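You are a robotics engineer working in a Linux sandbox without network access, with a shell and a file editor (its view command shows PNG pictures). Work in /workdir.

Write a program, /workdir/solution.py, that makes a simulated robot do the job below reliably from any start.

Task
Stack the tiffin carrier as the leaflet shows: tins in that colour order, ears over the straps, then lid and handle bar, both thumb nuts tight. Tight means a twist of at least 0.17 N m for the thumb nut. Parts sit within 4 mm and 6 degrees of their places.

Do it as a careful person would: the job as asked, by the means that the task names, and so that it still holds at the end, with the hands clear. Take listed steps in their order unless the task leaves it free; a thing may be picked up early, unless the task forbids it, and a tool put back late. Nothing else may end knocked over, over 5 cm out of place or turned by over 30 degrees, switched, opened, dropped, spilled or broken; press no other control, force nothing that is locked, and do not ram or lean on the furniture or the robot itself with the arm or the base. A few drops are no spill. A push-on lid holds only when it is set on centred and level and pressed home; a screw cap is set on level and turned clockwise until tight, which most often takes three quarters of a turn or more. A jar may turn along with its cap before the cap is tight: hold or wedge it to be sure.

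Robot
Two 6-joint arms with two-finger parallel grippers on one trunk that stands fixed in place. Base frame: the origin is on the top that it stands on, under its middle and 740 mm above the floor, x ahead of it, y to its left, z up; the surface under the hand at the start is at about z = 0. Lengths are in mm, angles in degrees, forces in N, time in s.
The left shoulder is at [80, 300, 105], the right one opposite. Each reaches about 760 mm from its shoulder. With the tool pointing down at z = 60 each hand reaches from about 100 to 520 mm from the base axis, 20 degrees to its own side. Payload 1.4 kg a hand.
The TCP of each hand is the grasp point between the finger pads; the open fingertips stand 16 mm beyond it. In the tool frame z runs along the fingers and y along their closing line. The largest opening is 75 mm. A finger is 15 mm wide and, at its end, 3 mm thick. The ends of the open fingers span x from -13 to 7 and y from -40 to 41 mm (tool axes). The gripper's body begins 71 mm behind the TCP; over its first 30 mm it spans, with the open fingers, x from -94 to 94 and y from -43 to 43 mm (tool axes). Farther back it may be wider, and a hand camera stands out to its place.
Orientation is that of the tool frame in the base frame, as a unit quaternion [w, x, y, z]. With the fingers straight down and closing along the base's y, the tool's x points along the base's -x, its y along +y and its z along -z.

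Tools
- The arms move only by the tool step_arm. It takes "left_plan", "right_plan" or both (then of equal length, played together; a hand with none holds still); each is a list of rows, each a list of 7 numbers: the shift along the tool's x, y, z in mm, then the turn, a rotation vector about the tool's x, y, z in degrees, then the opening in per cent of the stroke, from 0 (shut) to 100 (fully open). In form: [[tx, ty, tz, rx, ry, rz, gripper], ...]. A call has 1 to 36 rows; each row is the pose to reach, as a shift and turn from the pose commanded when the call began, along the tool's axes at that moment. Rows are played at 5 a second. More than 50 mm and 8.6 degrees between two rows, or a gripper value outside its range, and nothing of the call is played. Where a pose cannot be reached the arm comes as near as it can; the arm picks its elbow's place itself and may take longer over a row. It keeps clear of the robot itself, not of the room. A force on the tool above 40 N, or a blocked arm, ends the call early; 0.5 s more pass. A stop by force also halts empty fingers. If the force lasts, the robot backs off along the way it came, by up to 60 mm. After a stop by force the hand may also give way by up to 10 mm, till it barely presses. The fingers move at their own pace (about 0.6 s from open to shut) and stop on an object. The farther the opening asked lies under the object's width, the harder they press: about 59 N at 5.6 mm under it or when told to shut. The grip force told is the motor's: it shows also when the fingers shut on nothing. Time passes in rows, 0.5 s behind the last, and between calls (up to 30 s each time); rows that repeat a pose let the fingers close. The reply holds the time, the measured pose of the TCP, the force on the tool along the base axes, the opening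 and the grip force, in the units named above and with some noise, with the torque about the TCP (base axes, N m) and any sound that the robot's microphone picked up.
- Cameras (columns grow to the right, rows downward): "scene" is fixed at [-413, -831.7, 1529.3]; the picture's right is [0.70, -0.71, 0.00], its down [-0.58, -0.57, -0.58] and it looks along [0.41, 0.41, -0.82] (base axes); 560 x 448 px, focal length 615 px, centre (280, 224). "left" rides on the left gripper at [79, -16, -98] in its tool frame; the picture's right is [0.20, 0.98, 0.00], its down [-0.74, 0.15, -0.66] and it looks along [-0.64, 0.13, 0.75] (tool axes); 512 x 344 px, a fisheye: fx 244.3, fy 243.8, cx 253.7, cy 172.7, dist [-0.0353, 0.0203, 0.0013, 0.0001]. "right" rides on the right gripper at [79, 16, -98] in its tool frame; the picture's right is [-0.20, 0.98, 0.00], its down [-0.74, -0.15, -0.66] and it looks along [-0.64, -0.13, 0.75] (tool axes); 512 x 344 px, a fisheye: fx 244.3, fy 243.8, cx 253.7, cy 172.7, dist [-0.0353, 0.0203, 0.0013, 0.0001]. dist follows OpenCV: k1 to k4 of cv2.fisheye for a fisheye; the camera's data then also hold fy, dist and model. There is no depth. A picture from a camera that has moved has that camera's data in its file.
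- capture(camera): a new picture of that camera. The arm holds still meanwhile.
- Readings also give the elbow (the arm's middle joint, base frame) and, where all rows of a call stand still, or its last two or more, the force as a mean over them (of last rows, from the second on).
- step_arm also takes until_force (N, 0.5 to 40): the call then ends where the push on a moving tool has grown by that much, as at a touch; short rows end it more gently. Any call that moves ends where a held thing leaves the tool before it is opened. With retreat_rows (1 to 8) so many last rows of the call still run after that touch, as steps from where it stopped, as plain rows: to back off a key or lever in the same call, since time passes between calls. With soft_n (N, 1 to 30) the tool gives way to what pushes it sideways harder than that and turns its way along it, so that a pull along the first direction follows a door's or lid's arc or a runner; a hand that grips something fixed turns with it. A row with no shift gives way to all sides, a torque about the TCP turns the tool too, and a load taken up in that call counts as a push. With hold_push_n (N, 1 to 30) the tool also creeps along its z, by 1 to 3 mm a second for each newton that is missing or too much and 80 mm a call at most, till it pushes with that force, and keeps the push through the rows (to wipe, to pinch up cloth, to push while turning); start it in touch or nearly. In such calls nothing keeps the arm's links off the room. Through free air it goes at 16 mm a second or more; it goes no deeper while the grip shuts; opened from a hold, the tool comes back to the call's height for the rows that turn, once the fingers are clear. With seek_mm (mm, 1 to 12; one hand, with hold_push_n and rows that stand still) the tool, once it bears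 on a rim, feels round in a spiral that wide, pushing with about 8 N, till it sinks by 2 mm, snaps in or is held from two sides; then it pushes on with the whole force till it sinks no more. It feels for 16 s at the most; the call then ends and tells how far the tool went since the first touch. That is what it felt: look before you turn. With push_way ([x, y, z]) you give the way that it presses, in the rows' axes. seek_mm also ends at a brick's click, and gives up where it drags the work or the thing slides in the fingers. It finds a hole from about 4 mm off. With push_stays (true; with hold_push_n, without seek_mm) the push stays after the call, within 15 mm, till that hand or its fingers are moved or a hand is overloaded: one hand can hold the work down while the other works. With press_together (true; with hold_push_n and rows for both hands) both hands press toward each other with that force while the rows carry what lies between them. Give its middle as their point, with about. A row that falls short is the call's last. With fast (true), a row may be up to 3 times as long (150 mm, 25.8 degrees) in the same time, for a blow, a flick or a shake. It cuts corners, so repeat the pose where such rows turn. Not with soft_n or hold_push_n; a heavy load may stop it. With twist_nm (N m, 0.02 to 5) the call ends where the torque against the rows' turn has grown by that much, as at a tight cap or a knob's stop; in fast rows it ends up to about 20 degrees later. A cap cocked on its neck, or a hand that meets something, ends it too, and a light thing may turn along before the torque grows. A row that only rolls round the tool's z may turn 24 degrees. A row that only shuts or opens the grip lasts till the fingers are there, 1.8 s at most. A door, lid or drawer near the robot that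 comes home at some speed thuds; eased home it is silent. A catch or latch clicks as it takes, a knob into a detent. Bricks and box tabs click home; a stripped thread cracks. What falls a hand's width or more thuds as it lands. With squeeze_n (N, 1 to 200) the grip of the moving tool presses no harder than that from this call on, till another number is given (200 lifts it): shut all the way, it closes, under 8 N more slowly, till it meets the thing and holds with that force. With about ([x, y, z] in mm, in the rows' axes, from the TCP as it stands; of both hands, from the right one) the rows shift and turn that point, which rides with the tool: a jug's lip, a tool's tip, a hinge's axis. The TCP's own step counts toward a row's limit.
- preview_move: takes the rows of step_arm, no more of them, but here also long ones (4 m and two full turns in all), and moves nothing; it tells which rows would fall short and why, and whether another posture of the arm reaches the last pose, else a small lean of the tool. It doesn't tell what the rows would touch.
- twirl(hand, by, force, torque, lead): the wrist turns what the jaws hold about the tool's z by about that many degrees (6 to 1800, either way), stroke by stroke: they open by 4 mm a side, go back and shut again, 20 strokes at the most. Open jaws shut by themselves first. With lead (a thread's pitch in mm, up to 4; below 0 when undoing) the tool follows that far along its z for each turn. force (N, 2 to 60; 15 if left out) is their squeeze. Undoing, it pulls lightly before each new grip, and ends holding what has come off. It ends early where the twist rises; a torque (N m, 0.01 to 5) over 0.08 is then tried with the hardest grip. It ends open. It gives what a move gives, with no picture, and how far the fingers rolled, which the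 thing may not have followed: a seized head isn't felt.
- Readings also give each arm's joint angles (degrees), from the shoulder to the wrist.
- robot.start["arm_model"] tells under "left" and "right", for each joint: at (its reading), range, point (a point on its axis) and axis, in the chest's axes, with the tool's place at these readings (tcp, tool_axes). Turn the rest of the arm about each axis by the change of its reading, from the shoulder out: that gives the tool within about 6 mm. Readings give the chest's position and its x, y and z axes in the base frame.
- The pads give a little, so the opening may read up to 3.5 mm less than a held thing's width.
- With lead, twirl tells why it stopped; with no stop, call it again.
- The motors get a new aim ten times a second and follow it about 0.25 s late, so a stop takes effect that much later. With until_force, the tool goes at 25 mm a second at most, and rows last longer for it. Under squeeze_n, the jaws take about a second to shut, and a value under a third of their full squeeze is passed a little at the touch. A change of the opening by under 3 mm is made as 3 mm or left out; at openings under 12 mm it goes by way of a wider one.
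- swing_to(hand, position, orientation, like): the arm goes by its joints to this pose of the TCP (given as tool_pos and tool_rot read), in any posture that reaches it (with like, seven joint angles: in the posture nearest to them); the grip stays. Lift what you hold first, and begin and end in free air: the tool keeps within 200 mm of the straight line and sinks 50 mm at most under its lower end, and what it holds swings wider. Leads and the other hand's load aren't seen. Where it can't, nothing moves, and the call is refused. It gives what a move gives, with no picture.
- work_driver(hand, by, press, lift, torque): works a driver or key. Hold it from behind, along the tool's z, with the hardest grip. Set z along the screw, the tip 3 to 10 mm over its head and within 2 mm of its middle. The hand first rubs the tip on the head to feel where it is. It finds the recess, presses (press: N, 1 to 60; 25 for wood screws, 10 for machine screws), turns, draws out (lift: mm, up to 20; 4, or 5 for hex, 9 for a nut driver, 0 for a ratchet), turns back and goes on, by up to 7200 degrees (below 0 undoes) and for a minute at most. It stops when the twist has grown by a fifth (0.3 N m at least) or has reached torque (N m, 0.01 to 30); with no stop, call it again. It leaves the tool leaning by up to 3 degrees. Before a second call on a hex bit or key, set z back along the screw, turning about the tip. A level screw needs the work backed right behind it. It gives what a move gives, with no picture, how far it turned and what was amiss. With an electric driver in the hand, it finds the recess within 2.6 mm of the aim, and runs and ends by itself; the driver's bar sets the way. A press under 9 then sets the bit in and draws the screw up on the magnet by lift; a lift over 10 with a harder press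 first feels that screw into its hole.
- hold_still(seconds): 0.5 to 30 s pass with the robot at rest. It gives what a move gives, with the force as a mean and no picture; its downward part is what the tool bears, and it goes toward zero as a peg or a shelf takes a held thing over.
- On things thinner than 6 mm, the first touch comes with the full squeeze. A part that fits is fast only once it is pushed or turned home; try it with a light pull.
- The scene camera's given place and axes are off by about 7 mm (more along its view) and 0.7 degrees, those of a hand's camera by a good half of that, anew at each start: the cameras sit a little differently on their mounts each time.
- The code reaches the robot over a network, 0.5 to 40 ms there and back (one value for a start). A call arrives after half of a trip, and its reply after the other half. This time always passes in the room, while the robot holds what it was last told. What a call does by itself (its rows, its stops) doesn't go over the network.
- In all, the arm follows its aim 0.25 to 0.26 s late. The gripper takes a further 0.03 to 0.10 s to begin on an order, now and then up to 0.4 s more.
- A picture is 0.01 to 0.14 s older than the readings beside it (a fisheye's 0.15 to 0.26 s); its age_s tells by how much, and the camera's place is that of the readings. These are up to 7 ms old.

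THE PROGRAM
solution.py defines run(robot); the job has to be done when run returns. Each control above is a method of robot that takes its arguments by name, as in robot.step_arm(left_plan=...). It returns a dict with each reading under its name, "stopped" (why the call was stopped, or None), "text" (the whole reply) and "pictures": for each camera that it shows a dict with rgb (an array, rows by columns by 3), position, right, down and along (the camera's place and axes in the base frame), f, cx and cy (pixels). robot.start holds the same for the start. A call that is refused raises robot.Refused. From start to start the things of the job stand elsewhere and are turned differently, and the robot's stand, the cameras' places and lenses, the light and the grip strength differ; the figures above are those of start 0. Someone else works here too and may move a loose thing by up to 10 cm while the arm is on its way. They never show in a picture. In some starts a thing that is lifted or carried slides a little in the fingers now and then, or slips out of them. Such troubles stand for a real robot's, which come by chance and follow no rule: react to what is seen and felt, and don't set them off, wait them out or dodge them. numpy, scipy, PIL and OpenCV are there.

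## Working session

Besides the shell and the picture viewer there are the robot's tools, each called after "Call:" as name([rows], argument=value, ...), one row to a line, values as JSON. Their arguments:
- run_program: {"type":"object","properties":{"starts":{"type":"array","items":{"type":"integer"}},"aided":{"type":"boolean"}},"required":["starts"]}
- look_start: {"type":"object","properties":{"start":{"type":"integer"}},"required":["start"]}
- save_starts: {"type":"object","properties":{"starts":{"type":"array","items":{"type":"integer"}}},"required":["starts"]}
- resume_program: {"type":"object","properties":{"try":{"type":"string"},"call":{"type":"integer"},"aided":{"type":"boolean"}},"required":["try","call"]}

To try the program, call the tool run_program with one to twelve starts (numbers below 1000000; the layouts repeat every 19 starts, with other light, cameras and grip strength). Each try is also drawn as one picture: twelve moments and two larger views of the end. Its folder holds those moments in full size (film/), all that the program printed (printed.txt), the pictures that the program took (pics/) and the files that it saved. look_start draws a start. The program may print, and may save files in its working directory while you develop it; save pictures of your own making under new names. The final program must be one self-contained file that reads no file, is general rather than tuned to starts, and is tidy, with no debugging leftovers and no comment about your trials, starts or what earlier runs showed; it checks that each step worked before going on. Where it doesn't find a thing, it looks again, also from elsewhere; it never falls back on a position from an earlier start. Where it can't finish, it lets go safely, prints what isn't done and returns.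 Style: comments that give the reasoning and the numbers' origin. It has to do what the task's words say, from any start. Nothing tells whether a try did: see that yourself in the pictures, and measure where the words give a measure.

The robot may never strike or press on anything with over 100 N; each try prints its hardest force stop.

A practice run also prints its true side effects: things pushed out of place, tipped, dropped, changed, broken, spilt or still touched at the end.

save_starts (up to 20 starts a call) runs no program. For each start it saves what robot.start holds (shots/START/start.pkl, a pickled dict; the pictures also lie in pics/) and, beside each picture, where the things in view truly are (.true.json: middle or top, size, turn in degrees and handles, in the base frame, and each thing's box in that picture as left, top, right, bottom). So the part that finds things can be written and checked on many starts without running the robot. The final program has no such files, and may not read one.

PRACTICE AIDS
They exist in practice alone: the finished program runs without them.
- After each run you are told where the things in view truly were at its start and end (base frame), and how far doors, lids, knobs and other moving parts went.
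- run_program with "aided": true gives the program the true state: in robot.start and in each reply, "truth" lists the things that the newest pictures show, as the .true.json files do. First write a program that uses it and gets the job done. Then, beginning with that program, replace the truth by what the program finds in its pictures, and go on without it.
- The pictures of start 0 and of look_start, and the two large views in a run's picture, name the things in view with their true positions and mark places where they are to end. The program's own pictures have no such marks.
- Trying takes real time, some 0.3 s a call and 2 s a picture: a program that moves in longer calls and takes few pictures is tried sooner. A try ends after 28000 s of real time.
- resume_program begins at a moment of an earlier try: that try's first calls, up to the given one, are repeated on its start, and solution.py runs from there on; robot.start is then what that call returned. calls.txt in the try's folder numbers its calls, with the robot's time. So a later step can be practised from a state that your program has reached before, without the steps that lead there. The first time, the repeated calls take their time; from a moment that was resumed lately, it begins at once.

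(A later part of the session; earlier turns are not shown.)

```bash
cd /workdir; cat src/a_core.py src/b_shapes.py
```

```text
from functools import lru_cache, partial
from itertools import permutations

import cv2
import numpy as np
from scipy.spatial import ConvexHull, KDTree
from scipy.spatial.transform import Rotation

UP = np.array([0.0, 0.0, 1.0])
FINGERS_DOWN = np.diag([-1.0, 1.0, -1.0])
CHANCE = np.random.default_rng(0)


def unit(v):
    v = np.asarray(v, float)
    return v / np.maximum(np.linalg.norm(v, axis=-1, keepdims=True), 1e-12)


def rot(vec_deg):
    """Rotation matrix of a rotation vector in degrees."""
    return Rotation.from_rotvec(np.radians(vec_deg)).as_matrix()


def rotvec(R):
    return np.degrees(Rotation.from_matrix(R).as_rotvec())


def pose(R=None, p=(0, 0, 0)):
    R, p = np.eye(3) if R is None else np.asarray(R), np.asarray(p, float)
    T = np.zeros(np.broadcast_shapes(R.shape[:-2], p.shape[:-1]) + (4, 4))
    T[..., :3, :3], T[..., :3, 3], T[..., 3, 3] = R, p, 1
    return T


def inv(T):
    R = np.swapaxes(T[..., :3, :3], -1, -2)
    return pose(R, -(R @ T[..., :3, 3:])[..., 0])


def apply(T, pts):
    pts = np.asarray(pts, float)
    if T.ndim == 2:
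        return pts @ T[:3, :3].T + T[:3, 3]
    return pts @ np.swapaxes(T[..., :3, :3], -1, -2) + T[..., None, :3, 3]


def nudge(step):
    """The pose that a shift (mm) and a turn (rotation vector, degrees) make."""
    step = np.asarray(step, float)
    return pose(rot(step[..., 3:]), step[..., :3])


def gap(A, B):
    """The nudge, in A's own axes, that takes A to B."""
    D = inv(A) @ B
    return np.concatenate([D[..., :3, 3], rotvec(D[..., :3, :3])], -1)


def shifted(T, step):
    return pose(None, step) @ T


def raised(T, height):
    return shifted(T, UP * height)


def upright(point, yaw=0.0):
    return pose(spin(2, yaw), point)


def tilt(T):
    return np.degrees(np.arccos(np.clip(T[..., 2, 2], -1, 1)))


def apart(a, b):
    """Distance as seen from above."""
    return np.linalg.norm(np.subtract(a, b)[..., :2], axis=-1)


def most(verdicts):
    return len(verdicts) >= 6 and np.mean(verdicts) > 0.6


def wrap(a, period=360.0):
    return (a + period / 2) % period - period / 2


def heading(v):
    return float(np.degrees(np.arctan2(v[1], v[0])))


def flat(angle):
    a = np.radians(angle)
    return np.array([np.cos(a), np.sin(a), 0.0])


def tool_axes(yaw, lean=0.0, side=0.0):
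    """Fingers down, the camera looking along `yaw`; `lean` swings the fingertips that way."""
    return spin(2, yaw) @ spin(0, side) @ spin(1, -np.asarray(lean, float)) @ FINGERS_DOWN


def read_pose(reply, hand):
    w, x, y, z = reply[hand + "_tool_rot"]
    return pose(Rotation.from_quat([x, y, z, w]).as_matrix(), reply[hand + "_tool_pos"])


def spin(axis, deg):
    """Rotation matrices about one of the axes (0, 1, 2) for an array of angles."""
    a = np.radians(np.asarray(deg, float))
    R = np.zeros(a.shape + (3, 3))
    i, j = (axis + 1) % 3, (axis + 2) % 3
    R[..., axis, axis] = 1
    R[..., i, i] = R[..., j, j] = np.cos(a)
    R[..., j, i] = np.sin(a)
    R[..., i, j] = -np.sin(a)
    return R


class Chain:
    """An arm's kinematics in closed form: a turn at the base, three pitches, a wrist's yaw and roll.

    Angles count from the posture HOME, in which every joint's axis lies along a base axis,
    and in the sense of that base axis, so they mean the same for both arms.
    """
    MOVING = [0, 1, 3, 4, 5, 6]
    HOME = np.array([0.0, 0.0, 90.0, 90.0, 90.0, 0.0])
    AXES = [2, 1, 1, 1, 0, 2]

    def __init__(self, start, hand):
        model = start["arm_model"][hand]
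        chest = pose(np.array(start["chest axes"]).T, start["chest position"])
        T, points, signs = chest, [], []
        for j, home, k in zip(self.MOVING, self.HOME, self.AXES):
            axis, point = unit(model["axis"][j]), np.array(model["point"][j])
            points.append(apply(T, point))
            signs.append(np.sign((T[:3, :3] @ axis)[k]))
            R = rot(axis * (home - model["at"][j]))
            T = T @ pose(R, point - R @ point)
        self.sign = np.array(signs)
        self.range = np.sort((np.array(model["range"])[self.MOVING] - self.HOME[:, None]) * self.sign[:, None])
        self.base = points[0] * [1, 1, 0]
        # The last two axes meet in one point, which lies in the arm's upright plane.
        wrist = np.array([points[5][0], 0.0, points[4][2]])
        plane = np.array([self.base, *points[1:4], wrist, wrist])
        plane[:, 1] = self.base[1]
        self.links = np.diff(np.vstack([plane, apply(T, model["tcp"])]), axis=0)

    def angles(self, readings):
        return (np.array(readings)[self.MOVING] - self.HOME) * self.sign

    def frames(self, q):
        """Tool pose, the joints' places and the joints' axes; q may hold many postures."""
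        q = np.asarray(q, float)
        R, p, points, axes = np.eye(3), np.broadcast_to(self.base, q.shape[:-1] + (3,)), [], []
        for j, k in enumerate(self.AXES):
            R = R @ spin(k, q[..., j])
            points.append(p)
            axes.append(R[..., k])
            p = p + R @ self.links[j]
        return pose(R @ FINGERS_DOWN, p), np.stack(points, -2), np.stack(axes, -2)

    def forward(self, q):
        return self.frames(q)[0]

    def jacobian(self, q):
        """Tool shift (mm) and turn (degrees) for each joint's degree."""
        T, points, axes = self.frames(q)
        return np.vstack([np.radians(np.cross(axes, T[:3, 3] - points)).T, axes.T])

    def solve(self, T):
        """Joint angles, elbow up, for one or many tool poses; NaN where the arm is too short."""
        R = T[..., :3, :3] @ FINGERS_DOWN
        wrist = T[..., :3, 3] - R @ self.links[5] - self.base
        turn = np.degrees(np.arctan2(wrist[..., 1], wrist[..., 0]))
        M = spin(2, -turn) @ R
        pitch = np.degrees(np.arctan2(M[..., 0, 2], M[..., 2, 2]))
        yaw = np.degrees(np.arcsin(np.clip(-M[..., 1, 2], -1, 1)))
        roll = np.degrees(np.arctan2(M[..., 1, 0], M[..., 1, 1]))
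        last = spin(1, pitch) @ self.links[3]
        x = np.hypot(wrist[..., 0], wrist[..., 1]) - last[..., 0] - self.links[0][0]
        z = wrist[..., 2] - last[..., 2] - self.links[0][2]
        upper, fore = np.linalg.norm(self.links[1:3], axis=1)
        rest = np.arctan2(self.links[1:3, 0], self.links[1:3, 2])
        with np.errstate(invalid="ignore"):
            bend = np.arccos((x * x + z * z - upper ** 2 - fore ** 2) / (2 * upper * fore))
        shoulder = np.arctan2(x, z) - np.arctan2(fore * np.sin(bend), upper + fore * np.cos(bend))
        shoulder, elbow = np.degrees(shoulder - rest[0]), np.degrees(bend - rest[1] + rest[0])
        return np.stack([turn, shoulder, elbow, pitch - shoulder - elbow, yaw, roll], -1)

    def margin(self, q):
        """Degrees left to the nearest joint limit."""
        return np.nan_to_num(np.minimum(q - self.range[:, 0], self.range[:, 1] - q).min(-1), nan=-99.0)

    def burden(self, q):
        """The torque (N m) that the arm's own weight puts on each joint, from guessed masses (kg)."""
        T, points, axes = self.frames(q)
        _, shoulder, elbow, pitch, wrist, _ = np.moveaxis(points, -2, 0)
        lumps = [(1.5, (shoulder + elbow) / 2), (1.0, (elbow + pitch) / 2), (0.5, wrist + 55 * axes[..., 4, :]),
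                 (0.4, wrist), (0.6, T[..., :3, :] @ [-40, 0, -90, 1])]
        torque = np.zeros(np.shape(q))
        for last, (mass, middle) in enumerate(lumps, 2):
            lever = middle[..., None, :] - points[..., :last, :]
            torque[..., :last] += (np.cross(lever, -9.81e-3 * mass * UP) * axes[..., :last, :]).sum(-1)
        return torque


# ---------------------------------------------------------------- shapes

BOTH = (-1, 1)

# What sets the inner side of an edge apart from its outer side.
ANY, DARK, LIGHT, STEEL, GREEN, BRASS = range(6)


class Solid:
    """A box, or with round_ a cylinder along its z: it hides what is behind it and is kept clear of."""

    def __init__(self, centre, half, round_=False, axes=None):
        self.T, self.half, self.round = pose(axes, centre), np.array(half, float), round_

    def moved(self, T):
        T = T @ self.T
        return Solid(T[:3, 3], self.half, self.round, T[:3, :3])

    def local(self, points):
        return (points - self.T[:3, 3]) @ self.T[:3, :3]

    def distance(self, points):
        p = np.abs(self.local(points))
        if self.round:
            p = np.stack([np.hypot(p[..., 0], p[..., 1]), p[..., 2]], -1) - self.half[1:]
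        else:
            p = p - self.half
        return np.sqrt((np.maximum(p, 0) ** 2).sum(-1)) + np.minimum(p.max(-1), 0)

    def hides(self, eye, points, grow):
        """Whether the lines of sight from eye to points pass through the solid, grown by so much."""
        o, half = self.local(eye), self.half + grow
        d = self.local(points) - o + 1e-9
        near, far = (-np.sign(d) * half - o) / d, (np.sign(d) * half - o) / d
        if self.round:
            a, b = (d[..., :2] ** 2).sum(-1), d[..., :2] @ o[:2]
            room = b * b - a * (o[:2] @ o[:2] - half[0] ** 2)
            root = np.sign(room) * np.sqrt(np.abs(room))
            near[..., :2], far[..., :2] = ((-b - root) / a)[..., None], ((-b + root) / a)[..., None]
        return np.maximum(near.max(-1), 0) < np.minimum(far.min(-1), 1)


def block(x0, x1, half_y, z0, z1):
    return Solid([(x0 + x1) / 2, 0, (z0 + z1) / 2], [abs(x1 - x0) / 2, half_y, (z1 - z0) / 2])


def drum(radius, z0, z1, x=0.0):
    return Solid([x, 0, (z0 + z1) / 2], [radius, radius, (z1 - z0) / 2], True)


def beads(points, radius):
    """Balls as rows of x, y, z and radius: what moves is checked against solids in this form."""
    return np.c_[points, np.full(len(points), radius)]


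def edges(points, along, outward, kind):
    """Samples of an edge as rows: place (3), direction (3), the way off the part (3), kind."""
    rows = np.empty((len(points), 10))
    rows[:, :3], rows[:, 3:6], rows[:, 6:9], rows[:, 9] = points, along, outward, kind
    return rows


def line(a, b, outward, kind, count):
    a, b = np.array(a, float), np.array(b, float)
    share = (np.arange(count) + 1.0) / (count + 1)
    return edges(a + share[:, None] * (b - a), unit(b - a), outward, kind)


def ring(radius, z, kind, count, x=0.0):
    a = (np.arange(count) + 0.5) * 2 * np.pi / count
    out = np.stack([np.cos(a), np.sin(a), 0 * a], -1)
    return edges(out * radius + [x, 0, z], out[:, [1, 0, 2]] * [-1, 1, 0], out, kind)


def oblong(x0, x1, half_y, z, kind, counts, way=1):
    """The four sides of a level rectangle; counts are for the sides at x0, at x1 and along x."""
    out = np.sign(x1 - x0) * way
    return np.vstack([line([x0, -half_y, z], [x0, half_y, z], [-out, 0, 0], kind, counts[0]),
                      line([x1, -half_y, z], [x1, half_y, z], [out, 0, 0], kind, counts[1])]
                     + [line([x0, s * half_y, z], [x1, s * half_y, z], [0, s * way, 0], kind, counts[2])
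                        for s in BOTH])


def flanks(core, radius, eye):
    """Both outlines, as seen from eye, of a round rod or wire whose middle runs along core."""
    out = unit(np.cross(core[:, 3:6], core[:, :3] - eye))
    # Blur keeps the two edges of a thin line about a pixel (0.004 rad) from its middle.
    radius = np.maximum(radius, 0.004 * np.linalg.norm(core[:, :3] - eye, axis=1, keepdims=True))
    return np.vstack([edges(core[:, :3] + s * radius * out, core[:, 3:6], s * out, core[:, 9]) for s in BOTH])


def brim(radius, z, round_off, kind, count, eye):
    """The outline, as seen from eye, of a round plate whose edge is rounded off."""
    core = ring(radius - round_off, z, kind, count)
    both = flanks(core, round_off, eye)
    return both[(both[:, 6:9] * np.tile(core[:, 6:9], (2, 1))).sum(1) > 0]


def sides(radius, z0, z1, kind, count, eye, x=0.0):
    """The two upright outlines of a cylinder as seen from eye."""
    foot = np.array([x, 0.0, 0.0])
    turn = np.degrees(np.arccos(radius / max(apart(eye, foot), radius)))
    ways = [flat(heading(eye - foot) + s * turn) for s in BOTH]
    return np.vstack([line(foot + radius * w + z0 * UP, foot + radius * w + z1 * UP, w, kind, count) for w in ways])


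def facing(rows, eye):
    """Which samples of a ring lie on the side of its cylinder that eye sees."""
    return ((eye - rows[:, :3]) * rows[:, 6:9]).sum(1) > 0


# The parts. Their axes: z up from the middle of the underside, x through the straps, ears or holes.
# All sizes (mm) were measured by fitting these edges to close pictures of the parts.

SPAN = 68.5  # from the carrier's middle to each strap
BOARD = 8.0  # the thickness of the boards that the parts are laid out on
# Heights of the parts' undersides in the finished carrier. Each tin's foot sinks 4 mm into the rim below it.
TIN_SEATS = [8.5, 49.4, 90.3]
LID_SEAT, BAR_SEAT, NUT_SEAT = 129.5, 157.0, 163.0
THREAD, PITCH = 5.0, 0.8  # a nut drops onto its M5 stud until it is this far above its seat


class Shape:
    """A kind of part: `outline` is the level figure it is searched by, `edges` are what it is measured by."""
    round = False     # it looks the same at any turn
    bold = False      # its outline is unmistakable
    grounded = False  # it stands upright on the table itself
    sight = 560.0     # it is measured from up to this far
    close = 200, 290  # and best from this far
    room = 90.0       # two of a kind can't stand nearer to each other than this
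    plenty = 40       # so many telling edge samples have to be in view for a find or a miss to count
    enough = 0.6      # the share of them that a right fit finds
    width = None      # how thick it is where the fingers take it
    outline, solids, balls = None, (), None

    def edges(self, eye):
        raise NotImplementedError

    def groups(self, rows):
        """Sets of edge samples, each of which has to be found for a fit to be right."""
        return [rows[:, 9] != ANY]

    def likely(self, view, sighting):
        """Whether a match of the edges also has the part's colours: much else here is round, too."""
        return True

    def swatches(self, eye):
        """Sets of points whose colours matter."""
        return []


class Frame(Shape):
    grounded, sight, plenty, enough = True, 470.0, 110, 0.52
    DISC, DISC_Z, DISC_EDGE = 62.8, 6.8, 0.5
    TAB_X, TAB_Y, TAB_Z = 76.5, 9.2, 7.0
    STRAP_X, STRAP_Y, STRAP_TOP = 2.4, 6.9, 156.6
    STUD, STUD_TOP = 2.4, 173.0

    def __init__(self):
        self.outline = ring(self.DISC, self.DISC_Z, STEEL, 32)
        self.solids = [drum(self.DISC - 1, 0, self.DISC_Z - 0.5)]
        for x in (-SPAN, SPAN):
            self.solids += [block(x - self.STRAP_X, x + self.STRAP_X, self.STRAP_Y, 0, self.STRAP_TOP),
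                            drum(self.STUD, self.STRAP_TOP - 1, self.STUD_TOP, x)]

    def edges(self, eye):
        rows = [brim(self.DISC, self.DISC_Z, self.DISC_EDGE, STEEL, 60, eye)]
        for s in BOTH:
            x = s * SPAN
            # The steel mirrors its surroundings, so only that level faces are lighter than upright ones is sure.
            top = oblong(x - self.STRAP_X, x + self.STRAP_X, self.STRAP_Y, self.STRAP_TOP, ANY, (4, 4, 1))
            top[facing(top, eye), 9] = LIGHT
            rows += [oblong(s * self.DISC, s * self.TAB_X, self.TAB_Y, self.TAB_Z, STEEL, (0, 3, 2)), top,
                     sides(self.STUD, self.STRAP_TOP, self.STUD_TOP, ANY, 8, eye, x)]
            tip = brim(self.STUD, self.STUD_TOP - 0.9, 0.9, ANY, 10, eye - [x, 0, 0]) + np.eye(10)[0] * x
            rows += [tip[(eye - tip[:, :3])[:, :2] @ (eye[:2] - [x, 0]) > apart(eye, [x, 0, 0]) ** 2]]
            rows += [line([x + dx, y, 10], [x + dx, y, 162], [dx, y, 0], ANY, 16)
                     for dx in (-self.STRAP_X, self.STRAP_X) for y in (-self.STRAP_Y, self.STRAP_Y)]
        return np.vstack(rows)

    def groups(self, rows):
        high = rows[:, 2] > 10
        return [~high] + [high & (rows[:, 0] * s > 0) for s in BOTH]

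    def likely(self, view, sighting):
        grey = most(traits(view.patch(sighting.T, ring(50, self.DISC_Z, ANY, 24)))[:, STEEL] > -0.2)
        # A tin's white inside is much like the disc, but has a dark rim all round.
        rim = ring(self.DISC + 2.9, self.DISC_Z, DARK, 40)
        uv, normal = view.lay(rim, sighting.T)
        rimmed = most((view.rate(rim, uv, normal, 1.3) > 0.3)[view.shows(uv)])
        return grey and not rimmed and self.groups(sighting.rows)[0].sum() > 40


class Tin(Shape):
    bold, plenty = True, 100
    RIM, RIM_Z, WIRE, WALL = 58.5, 43.65, 1.32, 58.9
    EAR_X, EAR_Y, EAR_FOOT, EAR_TOP = 75.0, 11.0, 27.4, 37.0
    SLOT_X, SLOT_Y = 3.4, 7.85
    width = 2 * WIRE

    def __init__(self):
        inner = ring(self.RIM - self.WIRE, self.RIM_Z, LIGHT, 32)
        self.outline = np.vstack([inner, ring(self.RIM + self.WIRE, self.RIM_Z, DARK, 32)[::2]])
        self.solids = [drum(self.WALL - 0.5, 0, self.RIM_Z - 2)]
        self.solids += [block(s * self.RIM, s * self.EAR_X, self.EAR_Y, self.EAR_FOOT, self.EAR_TOP) for s in BOTH]
        self.balls = np.vstack([beads(ring(49, z, ANY, 16)[:, :3], 12) for z in (12, 34)]
                               + [beads([[0, 0, 40]], 40), beads([[s * 67, 0, 32] for s in BOTH], 12)])

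    def edges(self, eye):
        rows = [flanks(ring(self.RIM, self.RIM_Z, DARK, 60), self.WIRE, eye), sides(self.WALL, 8, 38, ANY, 4, eye)]
        for s in BOTH:
            near, far = s * (SPAN - self.SLOT_X), s * (SPAN + self.SLOT_X)
            rows += [oblong(s * 60, s * self.EAR_X, self.EAR_Y, self.EAR_TOP, STEEL, (0, 5, 3)),
                     oblong(near, far, self.SLOT_Y, self.EAR_TOP, LIGHT, (3, 3, 1), -1),
                     oblong(s * 60, s * self.EAR_X, self.EAR_Y, self.EAR_FOOT, ANY, (0, 3, 2))]
        return np.vstack(rows)

    def swatches(self, eye):
        # The outer wall between its white pattern and its ears, where it faces the camera.
        rows = ring(self.WALL, 24, ANY, 40)
        return [rows[(unit(eye - rows[:, :3]) * rows[:, 6:9]).sum(1) > 0.3, :3]]


class Lid(Shape):
    round = bold = True
    EDGE, EDGE_Z = 60.0, 8.0
    KNOB, KNOB_FOOT, KNOB_TOP = 9.5, 15.0, 27.0
    SHOULDER = np.array([40.0, 0.0, 11.5])  # a point on its dome
    width = 2 * KNOB

    def __init__(self):
        self.outline = ring(self.EDGE, self.EDGE_Z, GREEN, 32)
        self.solids = [drum(self.EDGE - 1, 0, self.EDGE_Z - 0.5), drum(30, 0, 12),
                       drum(self.KNOB - 1, 0, self.KNOB_TOP)]
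        self.balls = np.vstack([beads(ring(radius, 8, ANY, count)[:, :3], 8) for radius, count in ((53, 24), (30, 12))])

    def edges(self, eye):
        return np.vstack([ring(self.EDGE, self.EDGE_Z, GREEN, 60), ring(self.KNOB - 0.5, self.KNOB_TOP, LIGHT, 12),
                          sides(self.KNOB, self.KNOB_FOOT, self.KNOB_TOP, BRASS, 2, eye)])

    def likely(self, view, sighting):
        return most(traits(view.patch(sighting.T, ring(45, 11, ANY, 24)))[:, GREEN] > 0.06)


class Bar(Shape):
    END, SIDE, TOP, HOLE = 79.9, 8.9, 6.0, 2.9
    GRIP, GRIP_X, GRIP_Z = 7.3, 17.7, 36.3
    POST, POST_X = 2.8, 24.0
    width = 2 * GRIP

    def __init__(self):
        self.outline = oblong(-self.END, self.END, self.SIDE, self.TOP, STEEL, (2, 2, 10))
        self.solids = [block(-self.END, self.END, self.SIDE, 0, self.TOP),
                       Solid([0, 0, self.GRIP_Z], [self.GRIP, self.GRIP, self.GRIP_X], True, spin(1, 90))]
        self.solids += [drum(self.POST, 0, self.GRIP_Z + 2, s * self.POST_X) for s in BOTH]
        self.balls = beads([[x, 0, 10] for x in np.linspace(-72, 72, 13)], 10)

    def edges(self, eye):
        core = line([-self.GRIP_X, 0, self.GRIP_Z], [self.GRIP_X, 0, self.GRIP_Z], UP, DARK, 6)
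        rows = [oblong(-self.END, self.END, self.SIDE, self.TOP, STEEL, (5, 5, 20)), flanks(core, self.GRIP, eye)]
        for s in BOTH:
            rows += [ring(self.HOLE, self.TOP, DARK, 8, s * SPAN), sides(self.POST, 6, 28, ANY, 3, eye, s * self.POST_X)]
        return np.vstack(rows)

    def likely(self, view, sighting):
        # Its long sides alone would also fit when it is slid along itself.
        return most(sighting.found[np.abs(sighting.rows[:, 6]) > 0.8])


class Nut(Shape):
    round, sight, close, room, plenty, enough = True, 380.0, (130, 190), 15.0, 34, 0.72
    RIM, FOOT, TOP, BORE, HUB = 12.25, 4.3, 14.0, 2.4, 5.6
    MIDDLE = (FOOT + TOP) / 2 * UP
    width = 2 * RIM

    def __init__(self):
        self.solids = [drum(self.RIM, self.FOOT, self.TOP), drum(self.HUB, 0, self.FOOT + 1)]
        self.balls = beads(ring(7, 7, ANY, 6)[:, :3], 6)

    def edges(self, eye):
        rows = [sides(self.RIM, self.FOOT, self.TOP, BRASS, 5, eye), sides(self.HUB, 0, self.FOOT, BRASS, 2, eye)]
        for radius, z, way, count in ((self.RIM, self.TOP, 1, 42), (self.RIM, self.FOOT, -1, 42), (self.HUB, 0, -1, 20)):
            rim = ring(radius, z, BRASS, count)
            near, slant = facing(rim, eye), way * unit(eye - z * UP)[2]
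            rim[near, 6:9] = way * UP
            # Where two of its own faces meet in the picture, both sides are brass.
            behind = rim[:, :3] + 0.7 * rim[:, 6:9]
            behind = [solid.hides(eye, 2 * behind - eye, 0) for solid in self.solids]
            rim[np.any(behind, axis=0), 9] = ANY
            rows.append(rim)
            if slant > 0.35 and z != self.FOOT:
                rows.append(ring(self.BORE, z, DARK, 10))
        return np.vstack(rows)

    def groups(self, rows):
        return [rows[:, 9] == BRASS, rows[:, 9] == DARK]

    def likely(self, view, sighting):
        return most(traits(view.patch(sighting.T, ring(7, 9, ANY, 16)))[:, BRASS] > 0.42)


class Leaflet(Shape):
    """An A3 sheet that leans back by 30 degrees. Its origin is under its lower edge's middle, x points into it."""
    grounded, sight = True, 700.0
    SHEET = pose(spin(1, -60), [0, 0, 4.3])  # on the sheet, x runs up it and y to the left
    HIGH, HALF = 301.7, 210.7
    LID_AT, LID = (46.0, -101.0), 34.0  # the green lid in the drawing "from above"
    STACK_AT, BANDS = 103.0, (22.0, 35.5, 48.0)  # the finished carrier, and its tins from the lowest up

    def __init__(self):
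        lid = ring(self.LID, 0, GREEN, 20)
        lid[:, :2] += self.LID_AT
        rows = np.vstack([oblong(0, self.HIGH, self.HALF, 0, LIGHT, (20, 12, 12)), lid[np.abs(lid[:, 6]) > 0.3]])
        self.outline = np.c_[apply(self.SHEET, rows[:, :3]), rows[:, 3:6] @ self.SHEET[:3, :3].T,
                             rows[:, 6:9] @ self.SHEET[:3, :3].T, rows[:, 9]]
        self.solids = [block(0, self.HIGH, self.HALF, -6, 0).moved(self.SHEET), block(70, 193, self.HALF, 0, 110)]

    def edges(self, eye):
        return self.outline

    def likely(self, view, sighting):
        return most(sighting.found[sighting.rows[:, 9] == GREEN])

    def swatches(self, eye):
        return [apply(self.SHEET, [[up, self.STACK_AT + y, 0.5] for y in range(-10, 11, 2)]) for up in self.BANDS]


FRAME, TIN, LID, BAR, NUT, LEAFLET = Frame(), Tin(), Lid(), Bar(), Nut(), Leaflet()
```

```bash
cd /workdir; cat src/c_view.py
```

```text
# ---------------------------------------------------------------- pictures

def traits(rgb):
    """Per colour, how much it is what each kind of edge has on its inner side (ANY has no such trait)."""
    r, g, b = rgb[..., 0], rgb[..., 1], rgb[..., 2]
    top, low = np.maximum(np.maximum(r, g), b), np.minimum(np.minimum(r, g), b)
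    # The constants in the divisors keep the grain of dark pixels from passing for colour.
    light = 0.5 * np.log(np.maximum(r + g + b, 0) + 30)
    gold = np.minimum(r, g)
    return np.stack([0 * r, -light, light, (low - top) / (top + 20),
                     np.maximum(g - np.maximum(r, b), 0) / (g + 20), (gold - b) / (gold + 20)], -1)


def contrast(inner, outer, kind):
    """How well the colours on an edge's two sides suit its kind: about 0.1 or more at a clear edge."""
    kind = np.broadcast_to(kind, inner.shape[:-1])
    signed = np.take_along_axis(traits(inner) - traits(outer), kind[..., None], -1)[..., 0]
    plain = np.abs(inner - outer).sum(-1) / ((inner + outer).sum(-1) + 60)
    return np.where(kind == ANY, plain, signed)


# A finger in the tool frame, measured in the other hand's pictures: at each z, the x of its back edge
# and its thickness. Its front edge, on the camera's side, runs straight.
FINGER = [(16, -5, 2.5), (-10, -30, 6.5), (-35, -62, 16), (-42, -94, 19), (-62, -94, 22)]
FINGER_FRONT = 7.0


def finger_hulls(opening):
    """Convex pieces of the gripper in the tool frame, as its own and the other hand's camera show it."""
    hulls = [[[x, y, z] for x in (-94, 7) for y in (-48, 48) for z in (-62, -110)]]
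    for side in (-1, 1):
        for piece in (FINGER[:2], FINGER[1:3], FINGER[2:]):
            hulls.append([[x, side * (opening / 2 + y), z] for z, back, thick in piece
                          for x in (back, FINGER_FRONT) for y in (0, thick)])
    return [np.array(h, float) for h in hulls]


class View:
    """One picture of a hand camera. T is the camera's pose in the base frame, as best known."""

    def __init__(self, picture, gain=1.0):
        self.rgb = cv2.GaussianBlur(picture["rgb"].astype(np.float32) * np.float32(gain), (0, 0), 0.6)
        self.focal = np.array([picture["f"], picture["fy"]])
        self.centre = np.array([picture["cx"], picture["cy"]])
        self.bend = np.r_[np.asarray(picture["dist"])[::-1], 1.0]
        axes = np.array([picture["right"], picture["down"], picture["along"]]).T
        self.T = pose(Rotation.from_matrix(axes).as_matrix(), picture["position"])
        rows, columns = np.indices(self.rgb.shape[:2])
        # The lens's image circle ends about 262 px from the centre.
        self.free = (np.hypot(columns - self.centre[0], rows - self.centre[1]) < 256).astype(np.uint8)
        self.free[:3] = self.free[-3:] = self.free[:, :3] = self.free[:, -3:] = 0

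    def mask_gripper(self, mount, opening):
        for hull in finger_hulls(opening):
            corners = apply(inv(mount), hull)
            for face in ConvexHull(corners).simplices:
                rim = np.concatenate([np.linspace(corners[face[i - 1]], corners[face[i]], 6) for i in range(3)])
                outline = np.round(self.pixels(rim)).astype(np.int32)
                cv2.fillPoly(self.free, [outline], 0)
                cv2.polylines(self.free, [outline], True, 0, 4)

    def pixels(self, points):
        """Where points given in the camera's own frame show."""
        off = np.maximum(np.hypot(points[..., 0], points[..., 1]), 1e-9)
        angle = np.arctan2(off, points[..., 2])
        scale = angle * np.polyval(self.bend, np.minimum(angle, 1.6) ** 2) / off
        return points[..., :2] * scale[..., None] * self.focal + self.centre

    def project(self, points):
        return self.pixels((np.asarray(points, float) - self.T[:3, 3]) @ self.T[:3, :3])

    def on_level(self, uv, z):
        """The point at height z that a pixel shows; NaN above the horizon."""
        m = (np.asarray(uv, float) - self.centre) / self.focal
        angle = bent = np.maximum(np.linalg.norm(m, axis=-1, keepdims=True), 1e-9)
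        for _ in range(5):
            angle = bent / np.polyval(self.bend, angle ** 2)
        ray = np.concatenate([m * np.sin(angle) / bent, np.cos(angle)], -1) @ self.T[:3, :3].T
        reach = (z - self.T[2, 3]) / ray[..., 2:]
        return self.T[:3, 3] + ray * np.where(reach > 0, reach, np.nan)

    def shows(self, uv):
        at = np.clip(np.round(np.nan_to_num(uv)), 0, np.array(self.free.shape[::-1]) - 1).astype(int)
        return self.free[at[..., 1], at[..., 0]] > 0

    def colours(self, uv, how=cv2.INTER_LINEAR):
        spots = np.asarray(uv, np.float32).reshape(-1, 2)
        grid = np.pad(spots, ((0, 1024 - len(spots) % 1024), (0, 0))).reshape(-1, 1024, 2)
        found = cv2.remap(self.rgb, grid, None, how, borderMode=cv2.BORDER_REPLICATE)
        return found.reshape(-1, 3)[:len(spots)].reshape(np.shape(uv)[:-1] + (3,))

    def patch(self, T, rows):
        """The colours at those of a part's points that the picture shows."""
        uv = self.project(apply(T, rows[:, :3]))
        return self.colours(uv)[self.shows(uv)]

    def lay(self, rows, T):
        """Pixels and outward picture normals of edge samples of a part at T (one pose or many)."""
        M = inv(self.T) @ T
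        uv, ahead, off = (self.pixels(apply(M, rows[:, :3] + 0.1 * step))
                          for step in (0, rows[:, 3:6], rows[:, 6:9]))
        normal = unit(ahead - uv)[..., ::-1] * [1, -1]
        return uv, normal * np.where(((off - uv) * normal).sum(-1, keepdims=True) < 0, -1, 1)

    def slopes(self, rows, T, normal):
        """How far (px, outward) each edge sample moves for each component of a nudge of its part."""
        uv = self.project(apply(T, rows[:, None, :3] + 0.01 * np.vstack([np.zeros(3), np.eye(3)])))
        shift = ((uv[:, 1:] - uv[:, :1]) * normal[:, None]).sum(-1) / 0.01
        return np.c_[shift, np.radians(np.cross(rows[:, :3], shift))]

    def rate(self, rows, uv, normal, width):
        """Per edge sample, from 0 to 1, whether the picture has such an edge within width pixels."""
        fit = contrast(self.colours(uv - width * normal), self.colours(uv + width * normal), rows[:, 9].astype(int))
        return np.clip(fit / 0.2, -0.3, 1) * self.shows(uv)

    def trace(self, kinds, uv, normal, reach):
        """For each edge sample the offset (px, outward) of the likeliest edge near it, and its strength."""
        steps = np.arange(-reach - 2, reach + 2.1, 0.5)
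        spots = uv[:, None] + steps[:, None] * normal[:, None]
        beside = (normal[:, ::-1] * [1, -1])[:, None]
        profile = sum(self.colours(spots + k * beside, cv2.INTER_CUBIC) for k in (-1, 0, 1)) / 3
        slope = np.linalg.norm(profile[:, 4:-2] - profile[:, 2:-4], axis=-1)
        suits = np.clip(np.max([share * contrast(profile[:, :-6], profile[:, 6:], kind) for kind, share in kinds], 0) / 0.06, 0, 1)
        strength = (slope / (slope + 12) * suits)[:, 1:-1]
        before, here, after = slope[:, :-2], slope[:, 1:-1], slope[:, 2:]
        offset = steps[4:-4] + 0.25 * (after - before) / np.maximum(2 * here - before - after, 1e-6)
        strength = strength * ((here >= before) & (here > after)) * self.shows(spots[:, 4:-4])
        best = np.argmax(strength * np.exp(-(steps[4:-4] / reach) ** 2), axis=1)[:, None]
        return np.take_along_axis(offset, best, 1)[:, 0], np.take_along_axis(strength, best, 1)[:, 0]
```

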